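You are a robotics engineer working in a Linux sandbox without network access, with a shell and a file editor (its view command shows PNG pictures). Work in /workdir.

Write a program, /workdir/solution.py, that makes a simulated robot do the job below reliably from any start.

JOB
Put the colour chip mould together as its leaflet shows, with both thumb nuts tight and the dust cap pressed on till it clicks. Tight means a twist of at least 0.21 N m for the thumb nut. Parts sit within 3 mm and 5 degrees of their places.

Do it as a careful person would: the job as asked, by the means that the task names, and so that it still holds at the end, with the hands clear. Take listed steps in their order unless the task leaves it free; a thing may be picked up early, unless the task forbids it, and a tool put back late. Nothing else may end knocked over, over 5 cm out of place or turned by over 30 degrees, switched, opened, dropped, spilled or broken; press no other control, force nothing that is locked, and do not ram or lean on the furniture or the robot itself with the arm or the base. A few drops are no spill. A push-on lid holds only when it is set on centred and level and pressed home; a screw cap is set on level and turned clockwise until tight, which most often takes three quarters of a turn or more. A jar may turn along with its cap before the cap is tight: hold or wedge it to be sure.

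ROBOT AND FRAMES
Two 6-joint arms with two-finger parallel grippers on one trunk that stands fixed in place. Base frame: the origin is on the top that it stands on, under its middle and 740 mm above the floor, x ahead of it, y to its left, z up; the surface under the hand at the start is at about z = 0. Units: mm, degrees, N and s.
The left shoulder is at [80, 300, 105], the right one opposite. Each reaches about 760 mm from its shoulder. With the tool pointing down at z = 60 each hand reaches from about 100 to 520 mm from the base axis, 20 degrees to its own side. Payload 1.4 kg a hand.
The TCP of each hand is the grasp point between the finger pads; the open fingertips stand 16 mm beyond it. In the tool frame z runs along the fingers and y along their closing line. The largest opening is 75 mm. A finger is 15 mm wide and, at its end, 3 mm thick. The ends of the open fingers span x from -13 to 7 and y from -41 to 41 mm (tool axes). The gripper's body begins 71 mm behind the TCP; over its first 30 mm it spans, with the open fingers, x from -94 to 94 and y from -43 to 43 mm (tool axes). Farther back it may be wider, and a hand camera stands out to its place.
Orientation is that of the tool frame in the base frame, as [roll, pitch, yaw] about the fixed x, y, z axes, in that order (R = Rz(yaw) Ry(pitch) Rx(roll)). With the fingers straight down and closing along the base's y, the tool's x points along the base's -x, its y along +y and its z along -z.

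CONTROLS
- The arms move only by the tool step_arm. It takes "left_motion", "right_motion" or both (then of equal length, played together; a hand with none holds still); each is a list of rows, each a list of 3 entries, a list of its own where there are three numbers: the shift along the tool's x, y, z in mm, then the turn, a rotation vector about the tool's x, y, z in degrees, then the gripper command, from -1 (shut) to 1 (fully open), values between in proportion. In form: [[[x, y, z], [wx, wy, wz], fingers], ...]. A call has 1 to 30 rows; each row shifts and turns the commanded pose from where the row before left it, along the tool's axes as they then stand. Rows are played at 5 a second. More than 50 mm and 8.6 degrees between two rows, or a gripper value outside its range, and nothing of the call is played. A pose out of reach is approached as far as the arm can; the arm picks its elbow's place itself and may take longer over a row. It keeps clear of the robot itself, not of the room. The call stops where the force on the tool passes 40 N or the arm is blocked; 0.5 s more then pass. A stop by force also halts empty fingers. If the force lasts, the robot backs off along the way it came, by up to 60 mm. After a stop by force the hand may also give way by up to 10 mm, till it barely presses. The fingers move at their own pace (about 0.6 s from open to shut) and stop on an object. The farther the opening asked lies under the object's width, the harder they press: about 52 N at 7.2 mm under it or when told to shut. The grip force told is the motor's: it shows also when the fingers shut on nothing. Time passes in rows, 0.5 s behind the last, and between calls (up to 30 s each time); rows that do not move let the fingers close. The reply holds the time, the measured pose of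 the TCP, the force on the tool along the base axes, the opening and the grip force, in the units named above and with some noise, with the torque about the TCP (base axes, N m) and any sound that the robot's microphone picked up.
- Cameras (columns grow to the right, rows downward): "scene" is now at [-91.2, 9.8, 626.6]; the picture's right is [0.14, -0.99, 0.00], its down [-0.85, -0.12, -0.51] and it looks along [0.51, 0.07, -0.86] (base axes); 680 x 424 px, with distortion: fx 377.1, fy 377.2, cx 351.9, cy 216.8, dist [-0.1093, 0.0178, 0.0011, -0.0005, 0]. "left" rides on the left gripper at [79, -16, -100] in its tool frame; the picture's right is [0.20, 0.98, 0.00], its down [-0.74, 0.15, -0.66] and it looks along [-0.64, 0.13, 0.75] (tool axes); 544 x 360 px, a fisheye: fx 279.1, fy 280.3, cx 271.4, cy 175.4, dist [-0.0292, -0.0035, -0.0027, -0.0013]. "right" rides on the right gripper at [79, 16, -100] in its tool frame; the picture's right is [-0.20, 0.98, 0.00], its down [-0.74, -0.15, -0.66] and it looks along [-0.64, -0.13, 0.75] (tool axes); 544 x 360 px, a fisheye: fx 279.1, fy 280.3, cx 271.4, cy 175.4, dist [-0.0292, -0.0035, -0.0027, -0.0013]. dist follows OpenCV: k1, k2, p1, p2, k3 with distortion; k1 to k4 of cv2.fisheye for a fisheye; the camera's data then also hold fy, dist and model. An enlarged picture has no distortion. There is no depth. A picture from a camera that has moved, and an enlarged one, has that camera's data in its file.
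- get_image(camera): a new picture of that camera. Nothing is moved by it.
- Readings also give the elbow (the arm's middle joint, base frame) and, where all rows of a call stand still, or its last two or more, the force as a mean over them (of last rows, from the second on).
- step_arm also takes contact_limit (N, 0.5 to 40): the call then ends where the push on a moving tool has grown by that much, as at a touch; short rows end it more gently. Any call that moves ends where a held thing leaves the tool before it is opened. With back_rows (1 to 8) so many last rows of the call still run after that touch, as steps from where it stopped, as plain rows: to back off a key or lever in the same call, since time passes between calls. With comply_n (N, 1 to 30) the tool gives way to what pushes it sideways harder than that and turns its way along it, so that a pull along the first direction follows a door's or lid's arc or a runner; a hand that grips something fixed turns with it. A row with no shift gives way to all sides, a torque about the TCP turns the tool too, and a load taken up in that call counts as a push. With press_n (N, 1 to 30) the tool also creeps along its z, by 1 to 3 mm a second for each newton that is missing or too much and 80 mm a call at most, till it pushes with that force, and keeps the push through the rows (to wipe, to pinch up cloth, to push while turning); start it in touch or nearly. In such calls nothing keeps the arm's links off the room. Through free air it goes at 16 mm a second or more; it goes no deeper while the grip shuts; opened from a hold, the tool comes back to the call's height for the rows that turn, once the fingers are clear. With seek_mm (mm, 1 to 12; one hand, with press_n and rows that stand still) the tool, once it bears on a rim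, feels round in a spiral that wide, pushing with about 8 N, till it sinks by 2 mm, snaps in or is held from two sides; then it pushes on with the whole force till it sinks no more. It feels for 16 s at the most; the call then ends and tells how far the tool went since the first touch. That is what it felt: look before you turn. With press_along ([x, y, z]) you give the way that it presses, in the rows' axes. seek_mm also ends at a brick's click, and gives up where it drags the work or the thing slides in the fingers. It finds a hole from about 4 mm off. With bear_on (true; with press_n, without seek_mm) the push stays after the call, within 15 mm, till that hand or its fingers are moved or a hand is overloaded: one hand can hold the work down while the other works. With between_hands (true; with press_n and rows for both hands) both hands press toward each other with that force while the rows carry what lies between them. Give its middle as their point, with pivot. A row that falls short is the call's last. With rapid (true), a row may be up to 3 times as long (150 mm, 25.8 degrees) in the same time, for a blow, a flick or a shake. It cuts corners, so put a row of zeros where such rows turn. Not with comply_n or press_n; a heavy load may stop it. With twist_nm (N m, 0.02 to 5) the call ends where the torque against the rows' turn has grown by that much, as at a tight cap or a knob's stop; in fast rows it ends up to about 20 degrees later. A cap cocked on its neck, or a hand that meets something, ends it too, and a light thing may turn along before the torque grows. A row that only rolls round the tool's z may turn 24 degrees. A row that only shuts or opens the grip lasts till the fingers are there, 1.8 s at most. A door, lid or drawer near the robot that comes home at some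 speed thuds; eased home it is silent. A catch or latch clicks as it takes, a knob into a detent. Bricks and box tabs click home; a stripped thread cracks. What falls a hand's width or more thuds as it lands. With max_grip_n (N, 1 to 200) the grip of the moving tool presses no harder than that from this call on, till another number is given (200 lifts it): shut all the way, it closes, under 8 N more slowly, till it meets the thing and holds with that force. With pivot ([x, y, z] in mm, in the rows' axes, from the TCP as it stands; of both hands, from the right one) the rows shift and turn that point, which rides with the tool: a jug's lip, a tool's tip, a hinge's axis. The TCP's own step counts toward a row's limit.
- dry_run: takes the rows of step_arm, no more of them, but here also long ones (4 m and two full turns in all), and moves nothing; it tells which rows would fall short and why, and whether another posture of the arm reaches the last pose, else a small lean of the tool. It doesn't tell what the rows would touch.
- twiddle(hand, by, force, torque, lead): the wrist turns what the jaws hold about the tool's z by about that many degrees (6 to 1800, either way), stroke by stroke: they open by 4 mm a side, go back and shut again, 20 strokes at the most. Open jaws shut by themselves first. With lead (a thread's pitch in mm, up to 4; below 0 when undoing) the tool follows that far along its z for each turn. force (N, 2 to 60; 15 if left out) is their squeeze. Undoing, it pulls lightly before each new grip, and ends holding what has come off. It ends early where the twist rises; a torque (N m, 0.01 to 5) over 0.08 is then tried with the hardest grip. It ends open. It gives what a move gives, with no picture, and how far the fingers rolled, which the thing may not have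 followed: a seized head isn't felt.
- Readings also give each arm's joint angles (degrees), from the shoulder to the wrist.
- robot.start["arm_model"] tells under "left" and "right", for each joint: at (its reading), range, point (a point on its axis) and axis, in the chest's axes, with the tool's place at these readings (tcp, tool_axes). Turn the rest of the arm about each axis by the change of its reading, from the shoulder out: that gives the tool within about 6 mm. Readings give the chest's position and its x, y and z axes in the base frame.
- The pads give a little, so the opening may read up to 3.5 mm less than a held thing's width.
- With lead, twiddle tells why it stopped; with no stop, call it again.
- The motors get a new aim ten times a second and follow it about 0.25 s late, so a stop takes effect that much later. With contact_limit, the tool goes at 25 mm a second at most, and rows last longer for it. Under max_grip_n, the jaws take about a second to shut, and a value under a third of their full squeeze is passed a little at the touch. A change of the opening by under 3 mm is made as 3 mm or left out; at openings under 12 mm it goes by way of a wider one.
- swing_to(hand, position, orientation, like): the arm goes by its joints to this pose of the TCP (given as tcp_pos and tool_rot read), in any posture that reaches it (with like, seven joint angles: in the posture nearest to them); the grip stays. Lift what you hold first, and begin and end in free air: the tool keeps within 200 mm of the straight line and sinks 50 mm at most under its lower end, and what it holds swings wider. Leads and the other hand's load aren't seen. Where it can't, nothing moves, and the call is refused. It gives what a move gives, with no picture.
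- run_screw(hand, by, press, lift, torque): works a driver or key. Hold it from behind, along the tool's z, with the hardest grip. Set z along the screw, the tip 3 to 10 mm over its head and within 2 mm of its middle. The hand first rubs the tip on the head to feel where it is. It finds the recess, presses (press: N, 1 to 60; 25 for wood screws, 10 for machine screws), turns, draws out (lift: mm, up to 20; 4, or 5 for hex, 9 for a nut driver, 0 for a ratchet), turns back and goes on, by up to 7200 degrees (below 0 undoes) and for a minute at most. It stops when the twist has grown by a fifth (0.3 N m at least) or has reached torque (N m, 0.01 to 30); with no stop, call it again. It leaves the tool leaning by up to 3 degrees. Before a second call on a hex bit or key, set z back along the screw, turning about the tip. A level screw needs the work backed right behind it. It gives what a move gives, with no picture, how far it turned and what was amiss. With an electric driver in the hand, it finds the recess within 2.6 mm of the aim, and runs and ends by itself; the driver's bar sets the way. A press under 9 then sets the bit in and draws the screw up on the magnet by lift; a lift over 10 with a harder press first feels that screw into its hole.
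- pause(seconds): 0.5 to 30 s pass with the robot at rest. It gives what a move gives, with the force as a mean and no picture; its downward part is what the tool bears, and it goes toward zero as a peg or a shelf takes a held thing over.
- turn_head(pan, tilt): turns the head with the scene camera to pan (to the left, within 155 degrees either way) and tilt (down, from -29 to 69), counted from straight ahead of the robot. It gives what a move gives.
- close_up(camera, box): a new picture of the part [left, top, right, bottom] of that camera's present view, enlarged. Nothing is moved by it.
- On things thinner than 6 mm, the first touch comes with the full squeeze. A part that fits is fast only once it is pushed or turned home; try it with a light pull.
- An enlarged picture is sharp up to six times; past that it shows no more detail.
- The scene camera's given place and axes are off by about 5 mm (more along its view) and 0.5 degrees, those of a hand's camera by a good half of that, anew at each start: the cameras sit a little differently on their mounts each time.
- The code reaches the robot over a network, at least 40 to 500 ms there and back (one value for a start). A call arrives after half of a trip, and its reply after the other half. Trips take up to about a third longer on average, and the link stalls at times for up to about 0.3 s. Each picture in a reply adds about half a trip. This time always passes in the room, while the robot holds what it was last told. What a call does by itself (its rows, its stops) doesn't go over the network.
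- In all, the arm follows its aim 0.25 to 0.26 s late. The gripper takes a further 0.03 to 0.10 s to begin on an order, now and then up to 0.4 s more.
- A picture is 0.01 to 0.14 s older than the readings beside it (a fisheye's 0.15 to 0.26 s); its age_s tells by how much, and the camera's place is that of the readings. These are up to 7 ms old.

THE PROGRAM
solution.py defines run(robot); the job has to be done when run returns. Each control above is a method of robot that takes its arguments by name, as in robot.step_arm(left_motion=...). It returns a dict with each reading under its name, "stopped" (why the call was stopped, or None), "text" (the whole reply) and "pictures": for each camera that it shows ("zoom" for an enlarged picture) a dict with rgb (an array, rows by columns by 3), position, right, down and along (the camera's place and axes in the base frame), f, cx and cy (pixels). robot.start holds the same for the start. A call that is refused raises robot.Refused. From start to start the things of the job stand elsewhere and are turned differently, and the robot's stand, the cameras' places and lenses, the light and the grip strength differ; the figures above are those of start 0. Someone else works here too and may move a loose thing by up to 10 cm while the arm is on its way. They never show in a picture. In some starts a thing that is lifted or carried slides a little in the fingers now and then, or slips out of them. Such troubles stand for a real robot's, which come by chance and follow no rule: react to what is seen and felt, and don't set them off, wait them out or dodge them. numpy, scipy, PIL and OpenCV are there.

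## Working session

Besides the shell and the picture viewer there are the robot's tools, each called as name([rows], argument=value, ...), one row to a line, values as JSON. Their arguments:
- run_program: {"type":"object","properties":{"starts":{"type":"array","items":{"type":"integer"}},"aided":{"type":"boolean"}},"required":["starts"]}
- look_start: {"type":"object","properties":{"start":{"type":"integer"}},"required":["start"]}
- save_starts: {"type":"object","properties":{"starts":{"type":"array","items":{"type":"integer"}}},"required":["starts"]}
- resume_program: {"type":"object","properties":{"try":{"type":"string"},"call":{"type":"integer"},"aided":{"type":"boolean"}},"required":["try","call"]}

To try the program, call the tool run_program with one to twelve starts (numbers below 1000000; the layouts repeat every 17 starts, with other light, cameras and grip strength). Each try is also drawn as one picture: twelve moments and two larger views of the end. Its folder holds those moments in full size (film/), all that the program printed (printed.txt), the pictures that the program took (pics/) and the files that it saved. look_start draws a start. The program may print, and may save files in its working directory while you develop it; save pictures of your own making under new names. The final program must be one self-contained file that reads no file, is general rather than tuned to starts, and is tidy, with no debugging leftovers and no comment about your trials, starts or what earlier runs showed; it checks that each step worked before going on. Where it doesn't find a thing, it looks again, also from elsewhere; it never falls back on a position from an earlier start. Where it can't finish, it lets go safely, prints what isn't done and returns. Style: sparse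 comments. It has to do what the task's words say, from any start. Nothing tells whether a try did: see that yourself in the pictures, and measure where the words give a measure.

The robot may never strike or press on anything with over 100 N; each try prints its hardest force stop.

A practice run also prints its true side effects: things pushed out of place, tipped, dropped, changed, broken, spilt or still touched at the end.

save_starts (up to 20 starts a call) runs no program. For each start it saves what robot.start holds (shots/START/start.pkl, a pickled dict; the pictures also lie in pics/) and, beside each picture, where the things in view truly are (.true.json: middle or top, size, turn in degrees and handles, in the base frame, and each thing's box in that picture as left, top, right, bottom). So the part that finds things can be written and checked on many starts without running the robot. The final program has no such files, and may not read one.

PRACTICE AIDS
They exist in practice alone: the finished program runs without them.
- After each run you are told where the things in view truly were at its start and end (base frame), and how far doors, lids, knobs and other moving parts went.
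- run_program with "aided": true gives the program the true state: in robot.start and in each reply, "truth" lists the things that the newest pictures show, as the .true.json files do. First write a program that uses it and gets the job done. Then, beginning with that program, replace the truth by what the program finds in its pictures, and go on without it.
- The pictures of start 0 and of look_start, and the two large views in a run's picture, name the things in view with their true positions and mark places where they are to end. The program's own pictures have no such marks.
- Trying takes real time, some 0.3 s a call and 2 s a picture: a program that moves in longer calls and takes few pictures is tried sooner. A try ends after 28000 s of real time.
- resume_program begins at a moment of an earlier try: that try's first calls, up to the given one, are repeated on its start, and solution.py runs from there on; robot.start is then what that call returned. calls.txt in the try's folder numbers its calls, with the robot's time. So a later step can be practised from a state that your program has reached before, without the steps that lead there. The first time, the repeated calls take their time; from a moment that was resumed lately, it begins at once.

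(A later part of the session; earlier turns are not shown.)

```bash
cd /workdir && cat src/f_plan.py src/g_look.py
```

```text
# ---------------------------------------------------------------- planning

class Move:
    """One pick and place: the tool stands at part.T @ take, then at goal @ leave."""

    def __init__(self, arm, take, width, opening, goal, leave, seat, cost):
        self.arm, self.take, self.width, self.opening = arm, take, width, opening
        self.goal, self.leave, self.seat, self.cost = goal, leave, seat, cost


class Planner:
    """Finds the cheapest chain of grips that brings a part to a seat, by way of free spots if need be."""
    HOVER = 45.0
    REGRIP = 14.0

    def __init__(self, arms, room):
        self.arms, self.room = arms, room
        self.spurned = []   # arms and tool poses that have led to trouble
        self.refusals = 0

    def clearance(self, shape, T, limit, apart=(), table=True):
        limit = min(limit, apply(T, shape.points)[:, 2].min()) if table else limit
        for thing in self.room():
            if thing not in apart:
                limit = gap(shape, T, thing.shape, thing.T, limit)
        return limit

    def own_cost(self, arm, tool):
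        """What the hand's nearness to its upper arm and to the stand costs at this pose and above it."""
        hand, free = hand_shape(50, arm.side), 40
        for T in (tool, drawn_back(tool, self.HOVER)):
            shoulder, elbow = arm.chain.frames(arm.joints(T))[1][1:3]
            for shape, place in ((UPPER_ARM, pose(shoulder, swing(UP, elbow - shoulder))), (STAND.shape, np.eye(4))):
                free = gap(hand, T, shape, arm.footing(arm.belief.x) @ place, free)
        return (40 - free) ** 2 / 150 if free > -42 else np.inf

    def allowed(self, arm, tool, *more):
        """Whether the robot would take the hand to this pose and on to more; near itself it is asked."""
        cost = max(self.own_cost(arm, T) for T in (tool, *more))
        legs = self.legs(arm, drawn_back(tool, self.HOVER), 12, 25)
        around = [pose(p) @ tool for p in ring(0, 0, -2, 4, 4)]
        return cost == 0 or np.isfinite(cost) and arm.can(legs, *around, *more)

    @staticmethod
    def alike(tools, T, within):
        """Which of the poses lie within so many mm and degrees of T."""
        cosine = ((tools[..., :3, :3] * T[:3, :3]).sum((-2, -1)) - 1) / 2
        return (cosine > np.cos(np.radians(within))) & (norm(tools[..., :3, 3] - T[:3, 3], axis=-1) < within)

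    def rough_costs(self, arm, tools, floor):
        """What reach, lean and nearness to the floor cost at these tool poses."""
        q = arm.joints(tools)
        slack = np.minimum(arm.chain.slack(q), arm.chain.slack(arm.joints(raised(tools, self.HOVER))) + 2)
        over = tools[:, 2, 3] - floor + np.min([(tools[:, 2, :3] @ solid.points.T).min(1)
                                                for solid in hand_shape(10, arm.side).solids], 0)
        wrist = (tools[:, :3, 3] + tools[:, :3, :3] @ arm.chain.wrist)[:, :2]
        foot = arm.chain.point[0, :2]
        along = np.clip(((wrist - foot) @ -foot) / ((wrist - foot) ** 2).sum(1), 0, 1)
        clear = ((norm(foot + along[:, None] * (wrist - foot), axis=1) > 85) & (norm(wrist - foot, axis=1) > 110)
                 & (norm(wrist - foot * (1, -1), axis=1) > 170) & (slack > 3) & (over > 0.6))
        lean = np.degrees(np.arccos(np.clip(-tools[:, 2, 2], -1, 1)))
        cost = (lean / 25) ** 2 + 25 / np.maximum(slack, 3) + 2.5 / np.maximum(over, 0.6)
        for T in (T for other, T in self.spurned if other is arm):
            cost += 8 * self.alike(tools, T, 22)
        return np.where(clear, cost + 6 * np.abs(tools[:, 2, 1]) + 0.004 * np.abs(q[:, 5]), np.inf)

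    def room_cost(self, arm, tool, width, part):
        """What the things around cost at this tool pose, and the opening that fits between them."""
        best = np.inf, 0
        steady = [thing for thing in self.room() if thing.parent or thing.kind not in PARTS]
        for spare, extra in ((12, 0), (7, 1.5), (4.5, 4)):
            opening = min(75, round(width + spare))
            hand = hand_shape(opening, arm.side)
            if extra < best[0] and self.clearance(hand, tool, 1, [part]) > 0.4:
                near = 6 - self.clearance(hand, raised(tool, 5), 6, [part])
                crowded = 8 - self.clearance(hand, tool, 8, [part, *steady], False)
                best = min(best, (extra + near ** 2 / 3 + crowded ** 2 / 2, opening))
        return best[0] + self.own_cost(arm, tool), best[1]

    def plan(self, part, seats, rests):
        """The first move toward a seat, if there is a way; seats and rests are poses."""
        kind = part.kind
        states = np.array([part.T, *seats, *rests])
        is_seat = (np.arange(len(states)) > 0) & (np.arange(len(states)) <= len(seats))
        poses, count = states[:, None] @ kind.alike, len(kind.grips)
        cost = self.cost_table(kind, poses, is_seat)
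        table, openings, cleared, self.refusals = cost.min(1), {}, set(), 0
        for _ in range(4000):
            route, total = self.cheapest(table, is_seat)
            if not route or self.refusals > 80:
                break
            steps = [(s, cost[s, :, w].argmin(), w) for s, w in route]
            fresh = [step for step in steps if step not in openings]
            for s, a, w in fresh or [step for step in steps if step not in cleared][:1]:
                arm, tool = self.arms[w // count], poses[s, a] @ kind.grips[w % count]
                if fresh:
                    extra, openings[s, a, w] = self.room_cost(arm, tool, kind.widths[w % count], part)
                    cost[s, a, w] += extra
                elif self.allowed(arm, tool):
                    cleared.add((s, a, w))
                else:
                    self.refusals += 1
                    cost[s, :, w - w % count:][:, :count] += 5 * self.alike(poses[s, :, None] @ kind.grips, tool, 10)
                    cost[s, a, w] = np.inf
                table[s] = cost[s].min(0)
            if cleared.issuperset(steps):
                (_, a, w), (s, b, _) = steps[:2]
                grip = kind.grips[w % count]
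                return Move(self.arms[w // count], kind.alike[a] @ grip, kind.widths[w % count],
                            [openings[step] for step in steps[:2]], states[s], kind.alike[b] @ grip,
                            s - 1 if is_seat[s] else None, total)

    def cost_table(self, kind, poses, is_seat):
        """Rough costs by state, by turn that leaves the part alike, and by arm and grip."""
        up = np.where(is_seat[:, None, None], kind.alike[:, 2, :3], poses[..., 2, :3])
        down, level = -up @ kind.grips[:, :3, 2].T, np.abs(up @ kind.grips[:, :3, 1].T)
        least = np.cos(np.radians(np.where(is_seat, 16, 62)))[:, None, None]
        s, a, g = np.nonzero((down > least) & (level < (0.14 if kind.turned else 0.6)))
        tools = poses[s, a] @ kind.grips[g]
        floors = np.array([kind.bottom(T) - 7 * (kind is PLATE) for T in poses[:, 0]])
        tipped = np.abs(up[:, 0]).max(1) < 0.99
        cost = np.full((*poses.shape[:2], 2 * len(kind.grips)), np.inf, np.float32)
        for i, arm in enumerate(self.arms):
            change = np.minimum(0.02 * np.abs(arm.joints(tools) - arm.q).max(1), 2) * (s == 0)
            cost[s, a, i * len(kind.grips) + g] = (self.rough_costs(arm, tools, floors[s]) + kind.flaws[g] / 2 + change
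                                                   + 25 * (1 - down[s, a, g]) * is_seat[s] + 3 * tipped[s])
        return cost

    def cheapest(self, table, is_seat):
        """The cheapest route from state 0 as (state, way of gripping) pairs, and its cost."""
        to_go, rounds = np.where(is_seat, 0, np.inf), []
        for _ in range(5):
            ends = table + to_go[:, None]
            ends[0] = np.inf
            end = ends.argmin(0)
            costs = table + ends.min(0) + self.REGRIP
            way = costs.argmin(1)
            to_go = np.where(is_seat, 0, costs.min(1))
            rounds.append((way, end))
        route, state = [], 0
        while np.isfinite(to_go[0]) and not is_seat[state]:
            way, end = rounds.pop()
            route += [(state, way[state]), (end[way[state]], way[state])]
            state = route[-1][0]
        return route, to_go[0]

    def path(self, arm, goal, least_lift=0):
        """The lowest way to the goal that keeps clear of the room and of the robot, else the nearest to that."""
        load = arm.load

        def room(T):
            free = self.clearance(arm.shape, T, 18, [load])
            if load:
                free = self.clearance(load.shape, T @ load.local, free, [load])
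                free = gap(load.shape, T @ load.local, STAND.shape, np.eye(4), free)
            return free

        need, tight = min(room(arm.T), room(goal)) - 1, []
        for lift, unfold in ((0, 0), (4, 0), (8, 0), (12, 0), (17, 0), (8, 12), (23, 0), (12, 25), (30, 0), (20, 35)):
            if lift >= least_lift:
                legs = self.legs(arm, goal, lift, unfold)
                lack = max(0, need - min(room(T) for T in sum(legs, [])))
                if not lack and arm.can(legs):
                    return legs
                tight.append((lack, legs))
        tight.sort(key=lambda way: way[0])
        return next((legs for lack, legs in tight if 0 < lack < 10 and arm.can(legs)), tight[0][1])

    def legs(self, arm, goal, lift, unfold):
        """Legs of tool poses to the goal, with the shoulder tipped back and the elbow opened on the way."""
        start, end = arm.joints(arm.T), arm.joints(goal)
        stops = [q - (0, lift, np.clip(q[2] - 100, 0, unfold), 0, 0, 0) for q in (start, end)] if lift else []
        return [self.leg(arm, a, b) for a, b in zip([start, *stops], [*stops, end])]

    @staticmethod
    def leg(arm, a, b):
        far = norm(np.diff([arm.tool(q)[:3, 3] for q in np.linspace(a, b, 5)], axis=0), axis=1).sum()
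        n = int(max(far / 18, np.abs(b - a).max() / 4.5)) + 2
        return [arm.tool(a + (b - a) * (1 - np.cos(np.pi * i / n)) / 2) for i in range(1, n + 1)]


# ---------------------------------------------------------------- finding things

class Lost(Failed):
    """A part is not where it was believed to be."""

    def __init__(self, part):
        super().__init__(f'the {part.kind.name} is not where it was')
        self.part = part


class Missed(Lost):
    """The fingers have not found a part, which may still lie there."""


class Lookout:
    """Knows the things in the room and finds them."""

    def __init__(self, robot):
        self.robot, self.belief = robot, Belief()
        self.head = Head(robot, self.belief)
        self.arms = [Arm(robot, name, self.belief) for name in ('left', 'right')]
        self.things = []
        self.misled = defaultdict(list)   # by kind: where one was lost, and how likely it had been a phantom
        self.board = self.bolster = None
        self.add(STAND, np.eye(4), 0, 0)

    def add(self, kind, T, shifts, turns):
        self.things.append(Thing(self.belief, kind, T, spread(T, shifts, turns)))
        return self.things[-1]

    def forget(self, thing):
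        for other in [other for other in self.things if other.parent is thing]:
            self.forget(other)
        self.things.remove(thing)
        self.misled[thing.kind].append((thing.T[:3, 3], 0.3 if thing.sighted and thing.misses < 3 else 1))

    def room(self):
        return self.things[1:]

    def mould(self):
        """The bolster and the parts that sit on it."""
        return [self.bolster] + [thing for thing in self.things if isinstance(thing.parent, Thing)]

    def loose(self, *kinds):
        return [thing for thing in self.things if thing.kind in kinds and not thing.parent]

    def missing(self, kind):
        return kind.count - sum(thing.kind is kind for thing in self.things)

    @staticmethod
    def outline(thing, margin=0.0):
        points = thing.shape.points
        return apply(thing.T, corners(points.min(0) - margin, points.max(0) + margin))

    def screen(self, view, thing, apart=()):
        """Notes in the view what may hide this thing."""
        hands = [arm for arm in self.arms if arm is view.camera and (thing is None or thing.kind is not FINGERS)]
        view.block([other for other in hands + self.things[1:] if other not in (thing, *apart)])

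    def observe(self, thing, view, least=0.55):
        """Fits the thing where it is expected and learns from it if the picture bears it out."""
        self.screen(view, thing)
        fit = self.belief.match(thing, view)
        good = fit.score > least and fit.surprise < 40
        if good:
            self.belief.learn(thing, view, fit)
        return good

    def floor(self, point, part=None):
        """The height of the highest top that lies under a point."""
        plumb = point - np.outer(range(0, 60, 3), UP)
        return max((apply(thing.T, solid.points)[:, 2].max() for thing in self.things[1:]
                    if thing is not part and (thing.parent or thing.kind in (BOARD, BOLSTER, PLATE))
                    for solid in thing.shape.solids if solid.distance(apply(inv(thing.T), plumb)).min() < 0.5),
                   default=0.0)

    def settle(self, part, T, view, doubt):
        """Takes the part to be at T, but resting on what lies under it."""
        kind = part.kind
        if kind.turned:
            T = max(T @ kind.alike[::24], key=lambda T: T[2, 2])
            T = pose(T[:3, 3]) @ spin(z=np.degrees(np.arctan2(T[1, 2], T[0, 2]))) @ spin(y=angle(T[:3, 2], UP))
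        up = max([*T[:3, :3].T, *-T[:3, :3].T], key=lambda v: v[2])
        flat = angle(up, UP) < 4
        if flat:
            T = pose(T[:3, 3], swing(up, UP) @ T[:3, :3])
        levels = [self.floor(point, part) for point in T[:3, 3] + ring(0, 0, 0, doubt + 4, 8)]
        if kind is PLATE:
            levels = [max(self.floor(apply(T, (x, 0, 0)), part) for x in range(-70, 71, 5))]
        sunk = min((level - kind.bottom(T) for level in levels), key=abs)
        rests = sunk > -doubt - 5
        if rests:
            T = pose(view.at_height(T[:3, 3], T[2, 3] + sunk), T[:3, :3])
        upward = (0.6 if flat else 1.2) if rests and np.ptp(levels) < 2 else 4
        part.put(T, spread(T, (doubt, doubt, upward), (0.4, 0.4, 4) if flat else 4))
        self.belief.fade(part.shrink, 0, kind.pallor ** 2)

    def guesses(self, kind, view, point, floor):
        """All the ways that a part may lie on that floor and be seen at this point; at a ledge it may be tipped."""
        stances = kind.stances
        around = ring(0, 0, 0, 0.8 * kind.radius, 8)
        levels = np.array([self.floor(point * (1, 1, 0) + p + (floor + 12) * UP) for p in around])
        if not kind.turned and 2 < np.ptp(levels) < 15:
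            tip = pose(R=turn(550 / kind.radius * unit(np.cross(levels @ around, UP))))
            stances = stances + [raised(tip @ T, levels.min() - floor - kind.bottom(tip @ T)) for T in stances]
        return [pose(view.at_height(point, floor + T[2, 3]), T[:3, :3]) for T in stances]

    def align_board(self, view):
        """Shifts the board and the leaflet to where a hand's camera sees the board's edges."""
        board, before = self.board, self.board.T
        board.put(before, spread(before, (6, 6, 0), 0))
        self.screen(view, board)
        fit = self.belief.match(board, view)
        if fit.score > 0.65 and fit.seen > 40 and fit.surprise < 20:
            self.belief.learn(board, view, fit)
            for leaflet in self.loose(LEAFLET):
                leaflet.put(board.T @ inv(before) @ leaflet.T, 0)

    def inspect(self, arm, part):
        """Finds from close by how a loose part lies, and whether a missing one lies near it."""
        kind, at = part.kind, part.T[:3, 3]
        view = arm.look(at + corners([-kind.radius - 25] * 3, [kind.radius + 25] * 3) * (1, 1, 0.3))
        if np.abs(np.abs(apply(inv(self.board.T), at)) - BOARD.half)[:2].min() < kind.radius + 20:
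            self.align_board(view)
        self.screen(view, part)
        hits = sweep(kind, kind.shape, [part.T, *self.guesses(kind, view, at, kind.bottom(part.T))], view, 20, 15)
        part.loosen((3, 3, 1), 2)
        fit = polish(kind, kind.shape, hits, view, self.belief.match(part, view))
        if not self.plausible(kind, fit, view, [other for other in self.loose(*PARTS[1:]) if other is not part]):
            raise Lost(part)
        self.settle(part, fit.T, view, 4)
        twins = [other.T[:3, 3] for other in self.things if other.kind is kind and other is not part]
        if not self.observe(part, view) or any(norm(part.T[:3, 3] - p) < 2 * kind.half.min() - 2 for p in twins):
            raise Lost(part)
        part.sighted = True
        for other in PARTS[1:]:
            self.scan(other, [view], least=0.68)

    def plausible(self, kind, fit, view, others):
        """Whether a fit has clear edges and the right colour, and isn't just the robot or one of the others."""
        body = view.cover([apply(fit.T, solid.points) for solid in kind.shape.solids])
        free = ~(view.cover([points for thing in others for points in thing.bodies()]) | self.robot_in(view, 0))[body]
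        return (fit.score > 0.5 and fit.seen > 2.5 * kind.radius and free.mean() > 0.4
                and view.tints[kind.colour][body][free].mean() > (0.1 if fit.score > 0.8 else 0.3))

    def robot_in(self, view, margin):
        """A mask of where the robot itself shows."""
        bodies = [body for arm in self.arms for body in arm.bodies()[-7 * (arm is view.camera):]]
        return view.cover(bodies + self.things[0].bodies(), margin)

    def shown(self, view, points, margin):
        """Which of the points a view shows from well above, with a margin of so many pixels."""
        self.screen(view, None)
        eye, uv = view.eye[:3, 3], view.pixels(points)
        good = view.inside(uv, margin) & (unit(eye - points)[:, 2] > 0.6)
        good[good] = ~self.robot_in(view, margin)[tuple(uv[good, ::-1].astype(int).T)]
        for solid, back in view.blockers:
            good &= ~solid.hides(apply(back, eye), apply(back, points), 0)
        return good

    def hideouts(self, kind):
        """Points all over the table, and the odds that a missing part lies at each."""
        grid = np.array(list(product(range(-270, 181, 30), range(-450, 451, 30), [90])))
        points = apply(self.board.T, grid)
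        points[:, 2] = [self.floor(point - 25 * UP) + 10 for point in points]
        odds = np.exp(-norm(np.maximum(np.abs(grid) - BOARD.half, 0)[:, :2], axis=1) / 80)
        for spot in [spot for spot, doubt in self.misled[kind] if doubt < 1][-1:]:
            odds += 5 * np.exp(-(norm((points - spot)[:, :2], axis=1) / 120) ** 2)
        free = np.min([solid.distance(apply(inv(thing.T), points))
                       for thing in self.things for solid in thing.shape.solids], 0) > 5
        return points, odds * free

    def seeds(self, kind, view, strict):
        """Points, each with the floor under it, where edges of this kind's colour are not yet explained."""
        scale = view.scale(view.at_height(view.eye[:3, 3] + view.eye[:3, 2], 10))
        bodies = [body for thing in self.room() for body in thing.bodies()
                  if thing.kind is LEAFLET or strict and not (kind is BOLSTER and thing in self.mould())]
        tint = cv2.dilate(view.tints[kind.colour].astype(np.uint8), np.ones((5, 5))) > 0
        unexplained = tint & ~view.cover(bodies, 3 * scale) & ~self.robot_in(view, 3 * scale)
        found = []
        for uv in view.knots(unexplained, (2 + 0.7 * kind.half[1]) * scale)[:12]:
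            ray = view.ray(uv)
            if ray[2] < -0.3:
                line = [view.at_height(view.eye[:3, 3] + ray, z) for z in range(75, 9, -5)]
                point = next((p for p in line if p[2] < self.floor(p) + 12), line[-1])
                if -30 < point[0] < 540 and abs(point[1] - self.board.T[1, 3]) < 500:
                    found.append((point, min(self.floor(point), BOARD_TOP if kind is BOLSTER else 99)))
        return found

    def candidates(self, kind, shape, views, strict):
        """Fits of this kind with their views, the best first; places that have misled before count less."""
        def merit(entry):
            fit, view = entry
            doubts = sum(doubt for spot, doubt in self.misled[kind] if norm(fit.T[:3, 3] - spot) < 20)
            return fit.evidence - (0.12 if view.camera is self.head else 0.07) * doubts * fit.seen

        def whole(fit, view):
            return fit.seen and view.inside(view.pixels(apply(fit.T, shape.points))).mean() > (0.6 if kind.radius > 50 else 0.9)

        seeds, found = [], []
        for view in views:
            self.screen(view, None, self.mould() if kind is BOLSTER else ())
            seeds += [(np.abs(view.pixels(point) / view.size - 0.5).max(), point, floor, view)
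                      for point, floor in self.seeds(kind, view, strict)]
        seeds.sort(key=lambda seed: seed[0])
        for i, (_, point, floor, view) in enumerate(seeds):
            if all(seed[3] is view or norm(seed[1] - point) > 0.4 * kind.radius for seed in seeds[:i]):
                hits = sweep(kind, shape, self.guesses(kind, view, point, floor), view, 0.75 * kind.radius + 4)
                found.append((polish(kind, shape, hits[:3], view, fully=False), hits, view))
        best = []
        for fit, hits, view in sorted(found, key=lambda entry: -entry[0].seen * (entry[0].score - 0.3)):
            near = 0.6 * kind.radius * view.scale(fit.T[:3, 3])
            if whole(fit, view) and len(best) < 2 * kind.count + 2 and all(
                    norm(np.diff(view.pixels([fit.T[:3, 3], other.T[:3, 3]]), axis=0)) > near for other, _ in best):
                best.append((polish(kind, shape, [fit.T, *hits[3:]], view), view))
        return [entry for entry in sorted(best, key=merit, reverse=True) if merit(entry) > 0 and whole(*entry)]

    def scan(self, kind, views, strict=True, least=0.56):
        """Adds the missing parts of this kind that the views show; unless strict, also on or before other things."""
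        least += 0.03 * sum(doubt == 1 for _, doubt in self.misled[kind])
        for fit, view in self.candidates(kind, kind.shape, views, strict) if self.missing(kind) else ():
            others = self.loose(*PARTS[1:]) + [thing for thing in self.mould() if strict or thing.kind is kind]
            others += self.loose(BOARD, PLATE, CLOTH) * strict
            if self.missing(kind) and fit.score > least and self.plausible(kind, fit, view, others):
                part = self.add(kind, fit.T, 0, 0)
                self.settle(part, fit.T, view, 10)
                self.observe(part, view, 0.5)

    def tiles(self):
        """Close-ups from the head that cover the table round the board."""
        return [self.head.look(apply(self.board.T, corners((-130, -140, 0), (130, 140, 50)) + (x, y, 0)))
                for x in (-185, 75) for y in (-260, 0, 260)]

    def scan_closely(self, kinds, tiles):
        """Scans the sharpest close-ups of all that the tiles leave unexplained."""
        views = []
        for point, _ in [seed for kind in kinds for tile in tiles for seed in self.seeds(kind, tile, True)]:
            if not any(view.inside(view.pixels(point), 90).all() for view in views):
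                views.append(self.head.look([point]))
        for kind in kinds:
            self.scan(kind, tiles if kind is PLATE else views)

    def locate_bolster(self, views):
        """Finds the bolster with all that it carries."""
        shape = bolster_shape()
        for thing in self.mould()[1:]:
            shape.join(thing.shape, inv(self.bolster.T) @ thing.T)
        for fit, view in self.candidates(BOLSTER, shape, views, True)[:1]:
            if fit.score > 0.55:
                known, self.bolster = self.bolster, self.bolster or self.add(BOLSTER, fit.T, 0, 0)
                T = min(fit.T @ BOLSTER.alike, key=lambda T: norm(twist_to(T, self.bolster.T)[3:]))
                if not known or norm(twist_to(T, known.T)) > 18:
                    self.settle(self.bolster, T, view, 10)
                self.observe(self.bolster, view, 0.45)
                return True
        return False

    def locate_board(self, view):
        patches = view.patches('blue', BOARD_TOP)
        if patches:
            middle, size, yaw = cv2.minAreaRect(patches[0])
            T = shift(*middle) @ spin(z=(yaw + 90 * (size[0] > size[1]) + 90) % 180 - 90)
            self.board = self.board or self.add(BOARD, T, 0, 0)
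            self.board.put(T, spread(T, (8, 12, 0), (0, 0, 1.5)))
        return bool(patches)

    def locate_cloths(self, view):
        """Notes the heaps of cloth beside the board as mounds."""
        for rim in view.patches('orange', 0):
            foot = np.c_[rim, np.zeros(len(rim))]
            cone = Solid(np.r_[view.at_height(foot, -50), view.at_height(foot, 150)])
            tower = Solid(np.r_[foot - 50 * UP, foot + 150 * UP])
            grid = np.array(list(product(*map(np.linspace, rim.min(0), rim.max(0)), (0, 35, 70))))
            mound = grid[np.maximum(cone.distance(grid), tower.distance(grid)) < -2 - grid[:, 2] ** 2 / 330]
            if mound[:, 2].any():
                self.add(CLOTH, np.eye(4), 0, 0).shape = Shape(4.0, [Solid(mound)])

    def free_spots(self, part):
        """A few places on the board that lie well clear of everything."""
        probe = Shape(1.0, [block((-1, -1, 0), (1, 1, 1))])
        grid = [apply(self.board.T, (x, y, 15)) for x in range(-105, 106, 30) for y in range(-270, 271, 30)]
        others = [thing for thing in self.things[1:] if thing is not part]
        shapes = [(Shape(1.0, thing.shape.solids[thing is self.board:]), thing.T) for thing in others]
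        free = np.array([min(gap(probe, pose(p), shape, T, 70) for shape, T in shapes) for p in grid])
        merit = np.where(free > part.kind.radius + 12, free - 0.1 * norm(grid - self.bolster.T[:3, 3], axis=1), -np.inf)
        spots = []
        while len(spots) < 5 and np.isfinite(merit.max()):
            spots.append(grid[merit.argmax()][:2])
            merit[norm(np.array(grid)[:, :2] - spots[-1], axis=1) < 80] = -np.inf
        return spots
```

```bash
cd /workdir && cat src/h_job.py src/h_znuts.py
```

```text
# ---------------------------------------------------------------- handling

class Seat:
    """A place for a part on what fills another seat.

    The part enters depth mm above it, from aside mm along its x, and may later go travel mm farther down.
    """

    def __init__(self, kind, under, local, depth, aside=0.0, travel=0.0):
        self.kind, self.under, self.local = kind, under, local
        self.depth, self.aside, self.travel = depth, aside, travel
        self.part = None

    @property
    def host(self):
        return self.under.part

    @property
    def T(self):
        return self.host.T @ self.local

    def nearest(self, part):
        """The pose in this seat that is nearest to the part's."""
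        sunk = np.clip(-apply(inv(self.T), part.T[:3, 3])[2], 0, self.travel)
        return min(self.T @ shift(z=-sunk) @ self.kind.alike, key=lambda T: norm(twist_to(T, part.T)[3:]))

    def has(self, part, mm, degrees):
        T = self.nearest(part)
        return norm((T - part.T)[:3, 3]) < mm and self.kind.turn_between(T, part.T) < degrees


class Hands(Lookout):
    """Takes parts and sets them into their seats."""

    def __init__(self, robot):
        super().__init__(robot)
        self.planner = Planner(self.arms, self.room)
        self.parked, self.calibrated, self.attempt = set(), set(), None

    def travel(self, arm, goal, least_lift=0):
        self.parked.discard(arm)
        for leg in self.planner.path(arm, goal, least_lift):
            arm.reach(leg, 45)

    def park(self, arm):
        if arm not in self.parked:
            aside = np.clip((self.board.T[1, 3] if self.board else 0) + 200 * arm.side, -300, 300)
            heading = spin(z=np.degrees(np.arcsin(aside / 330)))
            self.travel(arm, shift(60, 300 * arm.side) @ heading @ shift(330, 0, 190) @ spin(y=160), 8)
            self.parked.add(arm)

    def use(self, arm):
        """Parks all arms but this one."""
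        for other in self.arms:
            if other is not arm:
                self.park(other)

    def peer(self, arm, point, yaw=0, lean=0, roll=0):
        """Brings the arm's camera over the point, lower and steeper if need be; tells whether it could."""
        heading = np.degrees(np.arctan2(*(point - arm.chain.point[0])[1::-1]))
        for (slant, drop), outward in product(((25, 0), (17, Planner.HOVER)), (0, 10, 20, 30, 40, -15, -30)):
            R = spin(z=heading) @ spin(y=-outward) @ spin(z=yaw) @ spin(y=180 + lean) @ spin(x=roll)
            T = pose(point - apply(R, arm.seat[:3, 3] + (230 - drop + outward) * turn([0, -slant, 0])[:, 2])) @ R
            T = raised(T, max(0, 105 - drop - apply(T, arm.shape.points)[:, 2].min()))
            under = raised(T, -drop)
            if (np.isfinite(self.planner.rough_costs(arm, under[None], 0))
                    and self.planner.clearance(arm.shape, T, 30) > 20):
                self.use(arm)
                if self.planner.allowed(arm, under):
                    self.travel(arm, T)
                    return True
        return False

    def peer_any(self, point, yaw=0, lean=0):
        """The arm whose camera has been brought over the point, if any."""
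        arms = sorted(self.arms, key=lambda arm: norm(point - arm.chain.point[0]) + 150 * (arm in self.parked))
        return next((arm for arm in arms if self.peer(arm, point, yaw, lean)), None)

    def calibrate(self, arm):
        """Learns the errors of the arm and its camera from the fingers and the bolster."""
        fingers = Thing(self.belief, FINGERS, arm.T, np.zeros((6, 6)))
        fingers.put(arm.T, np.zeros((6, 6)), arm)
        seen = []
        for *attitude, opening in ((0, 0, 0, 70), (60, 15, -8, 40), (10, -22, 8, 15), (-60, 5, 8, 55)):
            arm.grip(opening)
            if self.peer(arm, self.bolster.T[:3, 3], *attitude):
                view = arm.look(np.r_[self.outline(self.bolster), apply(arm.T, [(0, 0, -25)])])
                fingers.shape = arm.shape
                self.observe(fingers, view, 0.65)
                seen.append(self.observe(self.bolster, view))
        if seen and not any(seen):
            raise Lost(self.bolster)
        self.calibrated.add(arm)

    def rests(self, part):
        """Poses on free spots of the board to put the part down in; from the tipped ones it falls onto a face."""
        kind = part.kind
        faces, upright = kind.faces[:1], (part.T @ kind.alike)[:, 2, 2].max()
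        if upright < 0.995:
            stubby = kind.half[2] < 1.35 * kind.half[0]
            tips = ((0, 15), (0, -15), (15, 0), (-15, 0))[:stubby * (1 if kind.turned else 4)]
            faces = kind.faces + [spin(*tip) for tip in tips] + [spin(y=97.5)] * int(kind.turned and upright < -0.7)
        poses = [spin(z=yaw) @ face for face in faces
                 for yaw in range(0, 1 if kind.turned and face[2, 2] ** 2 > 0.99 else 360, 30)]
        return [shift(x, y, BOARD_TOP - kind.bottom(T)) @ T for x, y in self.free_spots(part) for T in poses]

    def plan(self, part, seats, thorough=True):
        """The next move for a part; if the robot refuses poses, one arm may be in the other's way."""
        move = self.planner.plan(part, [seat.T for seat in seats], self.rests(part))
        if self.planner.refusals and len(self.parked) < 2 and (thorough or not move):
            self.use(None)
            return self.plan(part, seats)
        return move

    def approach(self, part, seats, move):
        """Looks at the part from close by and settles on a way to grip it."""
        for yaw in (0, 60, -60, 0, 0):
            if move:
                arm = move.arm
                self.attempt = arm, part.T @ move.take
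                self.use(arm)
                self.travel(arm, drawn_back(part.T @ move.take, Planner.HOVER))
                arm.grip(min(75, move.width + 25))
            elif not (arm := self.peer_any(part.T[:3, 3], yaw)):
                continue
            self.inspect(arm, part)
            move = self.plan(part, seats, thorough=False)
            if move and move.arm is arm:
                off = twist_to(arm.T, drawn_back(part.T @ move.take, Planner.HOVER))
                if norm(off[:3]) < 28 and norm(off[3:]) < 25:
                    self.attempt = arm, part.T @ move.take
                    return move
        raise Lost(part)

    def take(self, part, move):
        arm = move.arm

        def at(height):
            return drawn_back(part.T @ move.take, height)

        arm.grip(move.opening[0])
        arm.go(at(Planner.HOVER - 10), 3)
        arm.go(at(apply(part.T, part.shape.points)[:, 2].max() - apply(at(0), PAD)[2] + 7), 1.5)
        part.loosen((1, 1, 0), (0, 0, 1))
        if not self.observe(part, arm.look(self.outline(part, 4)), 0.44):
            raise Missed(part)
        arm.go(at(4), 1.0)
        arm.go(at(0), 0.8)
        arm.grip(0, part.kind.squeeze)
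        if abs(arm.opening - move.width + 1.5) > 3.5:
            arm.grip(move.opening[0])
            raise Missed(part)
        held, closing = inv(arm.T) @ part.T, move.take[:3, 1]
        held = pose(held[:3, 3] * (1, 0, 1), swing(held[:3, :3] @ closing, (0, 1, 0)) @ held[:3, :3])
        part.put(arm.T @ held, spread(held, (1.2, 0.3, 1.2), (0.7, 2, 0.7)), arm)
        arm.load, arm.origin = part, arm.T
        arm.go(drawn_back(arm.T, Planner.HOVER), 3, step=12)
        self.check_load(arm, arm.look(self.outline(part, 6)))

    def check_load(self, arm, view):
        """Finds how the part now lies in the fingers."""
        part = arm.load
        for slid in (1, 4, 10):
            self.belief.fade(part.own, 1, slid ** 2 * spread(part.local, (1, 0.1, 1), (0.15, 2.5, 0.15)))
            if arm.opening > 3 and self.observe(part, view, 0.5):
                return
        raise Failed(f'the {part.kind.name} is not seen in the hand')

    def tool_for(self, goal, move):
        """The tool's pose that brings its load to the goal."""
        part = move.arm.load
        T = goal @ move.leave @ inv(move.take)
        if part.kind.turned:
            R = (goal @ move.leave @ part.local)[:3, :3]
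            T = pose(T[:3, 3], swing(R[:, 2], T[:3, 2]) @ R)
        return T @ inv(part.local)

    def release(self, arm, opening, up=UP):
        part, arm.load, arm.lag = arm.load, None, np.zeros(3)
        part.put(part.T, spread(part.T, 2, 3))
        arm.trace([raised(arm.T, -1)])
        arm.grip(opening)
        arm.trace([pose(up * (Planner.HOVER + 5)) @ arm.T], 8)

    def lower(self, arm, T, spare):
        """Lowers the load toward the tool's pose T till it bears on something."""
        arm.go(raised(T, spare), 1.5)
        for height in np.linspace(spare, -4, int(spare / 6) + 2)[1:]:
            arm.trace([raised(T, height)], 2.5)
            if arm.T[2, 3] - T[2, 3] > height + 5:
                break

    def put_down(self, move):
        arm = move.arm
        self.attempt = arm, move.goal @ move.leave
        self.travel(arm, raised(self.tool_for(move.goal, move), Planner.HOVER - 15))
        self.check_load(arm, arm.look(self.outline(arm.load, 6)))
        self.lower(arm, self.tool_for(move.goal, move), 5)
        self.release(arm, move.opening[1])

    def put_back(self, arm):
        """Returns the load to where it was taken; forgets it if it has left the fingers."""
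        part = arm.load
        arm.grip(0)
        if arm.opening < 3:
            arm.load = None
            self.forget(part)
            return
        arm.trace([raised(arm.T, 30)], 8)
        self.travel(arm, raised(arm.origin, Planner.HOVER))
        self.lower(arm, arm.origin, 20)
        self.release(arm, arm.opening + 10)

    def sight_mould(self, view, host=None):
        """Learns from the view where the mould stands, and a host part on it."""
        for shifted, least in ((0.5, 0.5), (4, 0.5), (12, 0.4)):
            self.bolster.loosen((shifted, shifted, 0), (0, 0, shifted / 2))
            if any([self.observe(thing, view, least) for thing in self.mould()[::-1] if thing.kind in (PLATE, BOLSTER)]):
                return host and host.kind not in (PLATE, BOLSTER) and self.observe(host, view)
        raise Lost(self.bolster)

    def stir(self, arm, T, radius, rock):
        """Circles round T to let the load find its way in, and rocks it in case it has wedged."""
        hold, kind = pose(arm.load.T[:3, 3]), arm.load.kind
        twist = 0 if kind.turned else 50 * radius / kind.radius ** 1.2
        rock *= min(1, 25 / kind.radius)
        a = np.linspace(0, 4 * np.pi, 17)
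        size = np.abs(np.sin(a / 4)) ** 0.5
        arm.trace([shift(*(radius * k * np.array([np.cos(b), np.sin(b)]))) @ hold
                   @ spin(*(k * np.array([rock * np.cos(b), rock * np.sin(b), twist * np.sin(1.5 * b)])))
                   @ inv(hold) @ T for b, k in zip(a, size)])

    def height(self, arm, seat):
        return apply(inv(seat.T), arm.load.T[:3, 3])[2]

    def bear_down(self, arm, at, limit, rest):
        """Presses ever harder, till the force has grown by the limit or a click comes, and gives way sideways."""
        up, aside, arm.snapped = (at(1) - at(0))[:3, 3], np.zeros(3), False
        for depth in range(6, 100, 6):
            arm.trace([pose(aside) @ at(-depth)], 3, still=2)
            push = arm.force - rest
            if arm.snapped or push @ up > limit or arm.force @ up > 34:
                break
            aside += 0.8 * (push - (push @ up) * up)
        arm.trace([at(-3)], 8)

    def push_in(self, arm, seat, at):
        """Lowers the load step by step; the soft arm presses with about 0.7 N for each mm that it lags."""
        height, stuck, rest = self.height(arm, seat), 0, arm.force
        while height > (2.3 if stuck else 1.0):
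            inside = height < seat.depth - 3
            if stuck > (3 if inside else 1):
                return False
            if seat.kind is BUSH and height < seat.depth - 5:
                break
            if stuck and inside:
                self.stir(arm, at(height - 1 - 5 * stuck), 2, 2.5)
            elif stuck:
                self.stir(arm, at(height - 4.5), 3.5, 0)
            else:
                arm.trace([at(max(height - (12 if inside else 8), -5))], 3)
            height, before = self.height(arm, seat), height
            stuck = 0 if height < before - 1.5 else stuck + 1
        if seat.kind is BUSH:   # it may be a tight fit
            self.bear_down(arm, at, 27, rest)
        return self.height(arm, seat) < 2.5

    def insert(self, move, seat):
        arm, part, depth = move.arm, move.arm.load, seat.depth

        def at(height, aside=0.0):
            return self.tool_for(seat.T @ shift(aside, 0, height), move) @ shift(*offset)

        def sight(points):
            view = arm.look(np.r_[points, self.outline(part, 3)])
            self.check_load(arm, view)
            self.sight_mould(view, seat.host)

        top = apply(self.bolster.T, self.bolster.shape.points)[:, 2].max()
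        peek, offset = shift(y=45 * arm.side * (part.kind is PLATE)), (0, 0)
        self.attempt = arm, move.goal @ move.leave
        self.travel(arm, at(max(depth + 25, top + 8 - part.kind.bottom(seat.T)), seat.aside) @ peek)
        sight(self.outline(self.bolster))
        for offset in ((0, 0), (1.6, 0), (-1.6, 0), (0, 0), (0, 1.3), (0, -1.3), (3, 0), (-3, 0)):
            if arm.chain.slack(arm.joints(at(0))) < 1 or self.planner.clearance(arm.shape, at(0), 1, [part]) < -1:
                raise Failed(f'the {part.kind.name} has slid too far in the fingers')
            arm.go(at(depth + 7 + 4 * seat.aside, seat.aside) @ peek, 1.2, step=8)
            sight(apply(seat.T, corners(-part.kind.half - 15, part.kind.half + 15)))
            if seat.aside or part.kind is PLATE:
                arm.go(at(depth + 6, seat.aside), 1.2, 2, step=6)
            for height in (4, 2.5):
                arm.go(at(depth + height, -0.1 * seat.aside), 0.5, 2)
            if self.push_in(arm, seat, at):
                return
            arm.trace([at(depth + 8)], 5)
        raise Failed(f'the {part.kind.name} does not go in')

    def confirm(self, view, part, seat):
        """Looks whether the part sits in the seat, and notes what it finds."""
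        self.sight_mould(view, seat.host)
        T = seat.nearest(part)
        part.put(T, spread(T, (0.8, 0.8, 1.5), 1.2), seat.host)
        if self.observe(part, view) and seat.has(part, 2.8, 4.5):
            T = seat.nearest(part)
            T = moved(T, twist_to(T, part.T) * (0.6, 0.6, 0, 0, 0, 0.6))
            part.put(T, spread(T, (0.4, 0.4, 0.2), (0.2, 0.2, 0.5)), seat.host)
            seat.part = part
        else:
            part.put(part.T, spread(part.T, 3, 5))
        return seat.part

    def views_of(self, thing):
        """Yields pictures of the thing from several sides."""
        for yaw, lean in ((0, 10), (70, 0), (-70, 0)):
            if arm := self.peer_any(thing.T[:3, 3], yaw, lean):
                yield arm.look(self.outline(thing, max(0, 50 - thing.kind.radius)))

    def face_axis(self, T, span):
        """The arm that best points down the z axis of T, its pose there, and how far it can roll either way."""
        options = []
        for arm in self.arms:
            tools = np.array([T @ spin(y=180) @ spin(z=a) for a in range(0, 360, 10)])
            costs = self.planner.rough_costs(arm, tools, -100) + [self.planner.own_cost(arm, T) / 2 for T in tools]
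            for i in np.argsort(np.abs(arm.joints(tools)[:, 5]))[:19]:
                for n in range(span // 50, span // 10 + 1):
                    worst = costs[np.arange(i - n, i + n + 1) % 36].max()
                    options.append((worst - 2 * n + (arm in self.parked), arm, tools[i], 10 * n))
        for cost, arm, tool, span in sorted(options, key=lambda option: option[0])[:150]:
            rolls = [tool @ spin(z=a) for a in np.linspace(-span, span, span // 10 + 1)]
            if np.isfinite(cost):
                self.use(arm)
                if self.planner.allowed(arm, *rolls):
                    return arm, tool, span
        raise Failed('no hand reaches the mould from above')


class Nut:
    """A thumb nut on its stud, and the arm's hold on it."""
    PITCH = 1.25
    TRAVEL = 2120   # degrees from the stud's end to just short of the plate

    def __init__(self, hands, seat):
        self.hands, self.seat, self.part, self.turned = hands, seat, seat.part, 0.0
        self.arm = self.facing = self.span = None

    def tool(self, roll):
        return pose(apply(self.part.T, (0, 0, 12)), self.facing[:3, :3]) @ spin(z=roll)

    def look(self):
        """Checks that the nut has come down as far as it was turned."""
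        view = self.arm.look(self.hands.outline(self.part, 40))
        self.hands.sight_mould(view)
        for doubt, least in ((0.2, 0.42), (3, 0.5)):
            self.part.loosen((0.2, 0.2, doubt), 0)
            if self.hands.observe(self.part, view, least):
                seen = (self.seat.local - self.part.local)[2, 3] / self.PITCH * 360
                self.turned = seen if abs(seen - self.turned) > 400 else self.turned
                return
        raise Lost(self.part)

    def work(self, tight):
        """Winds the nut down, and tightens it if asked to."""
        self.arm, self.facing, self.span = self.hands.face_axis(self.part.T @ shift(z=12), 100)
        self.arm.grip(39)
        self.hands.travel(self.arm, self.tool(-self.span) @ shift(z=-30))
        self.look()
        self.arm.go(self.tool(-self.span) @ shift(z=-14), 1.5)
        self.wind()
        if tight:
            self.tighten()
        self.arm.grip(39)
        self.arm.trace([self.arm.T @ shift(z=-35)], 10)
        self.look()
        if self.turned < self.TRAVEL - 500:
            raise Failed('a thumb nut is not down')

    @property
    def roll(self):
        return twist_to(self.facing, self.arm.T)[5]

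    def swing_to(self, roll, **options):
        rolls = np.linspace(self.roll, roll, int(abs(roll - self.roll) / 7.5) + 2)[1:]
        self.arm.trace([self.tool(a) for a in rolls], **options)

    def note(self, by):
        self.turned += by
        self.part.local = shift(z=-self.PITCH * by / 360) @ self.part.local

    def seize(self, squeeze):
        arm = self.arm
        if arm.opening < 35:
            arm.grip(39)
            self.swing_to(-self.span)
            self.look()
        arm.lag = arm.lag * (0, 0, 1)
        arm.go(self.tool(-self.span), 1.5, 3)
        arm.grip(0, squeeze)
        if abs(arm.opening - 26.5) > 2.5:
            raise Failed('a thumb nut is not in the fingers')

    def wind(self):
        for _ in range(3 * self.TRAVEL // (2 * self.span)):
            if self.turned > self.TRAVEL - 10:
                return
            self.seize(25)
            start = self.roll
            try:
                self.swing_to(min(self.span, start + max(0, self.TRAVEL - self.turned)), twist_nm=0.25)
            except Failed:
                if self.turned + self.roll - start > self.TRAVEL - 400:
                    return
            finally:
                self.note(self.roll - start)
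        raise Failed('a thumb nut does not run down')

    def tighten(self):
        """Turns in small steps till the twist is well over what is asked, or nearly so and the fingers slip."""
        arm, most, beyond, stride = self.arm, 0.0, 0.0, 12
        for _ in range(8):
            self.seize(200)
            start = roll = self.roll
            twist = 0.0
            try:
                while roll < self.span - 12 and most < 0.42 and beyond < 40:
                    step = np.clip((0.45 - twist) / 0.036, 3, stride)
                    roll, beyond = roll + step, beyond + step * (most > 0.33)
                    arm.trace([self.tool(roll)], still=2)
                    twist = arm.reply[arm.name + '_ft_torque'][2]
                    most = max(most, twist)
            except Failed:   # the fingers have jumped over the knurl
                beyond, stride = beyond + 20 * (most > 0.3), 4
            self.note(self.roll - start)
            if most >= 0.42 or beyond >= 40:
                return
        raise Failed('a thumb nut does not get tight')
```

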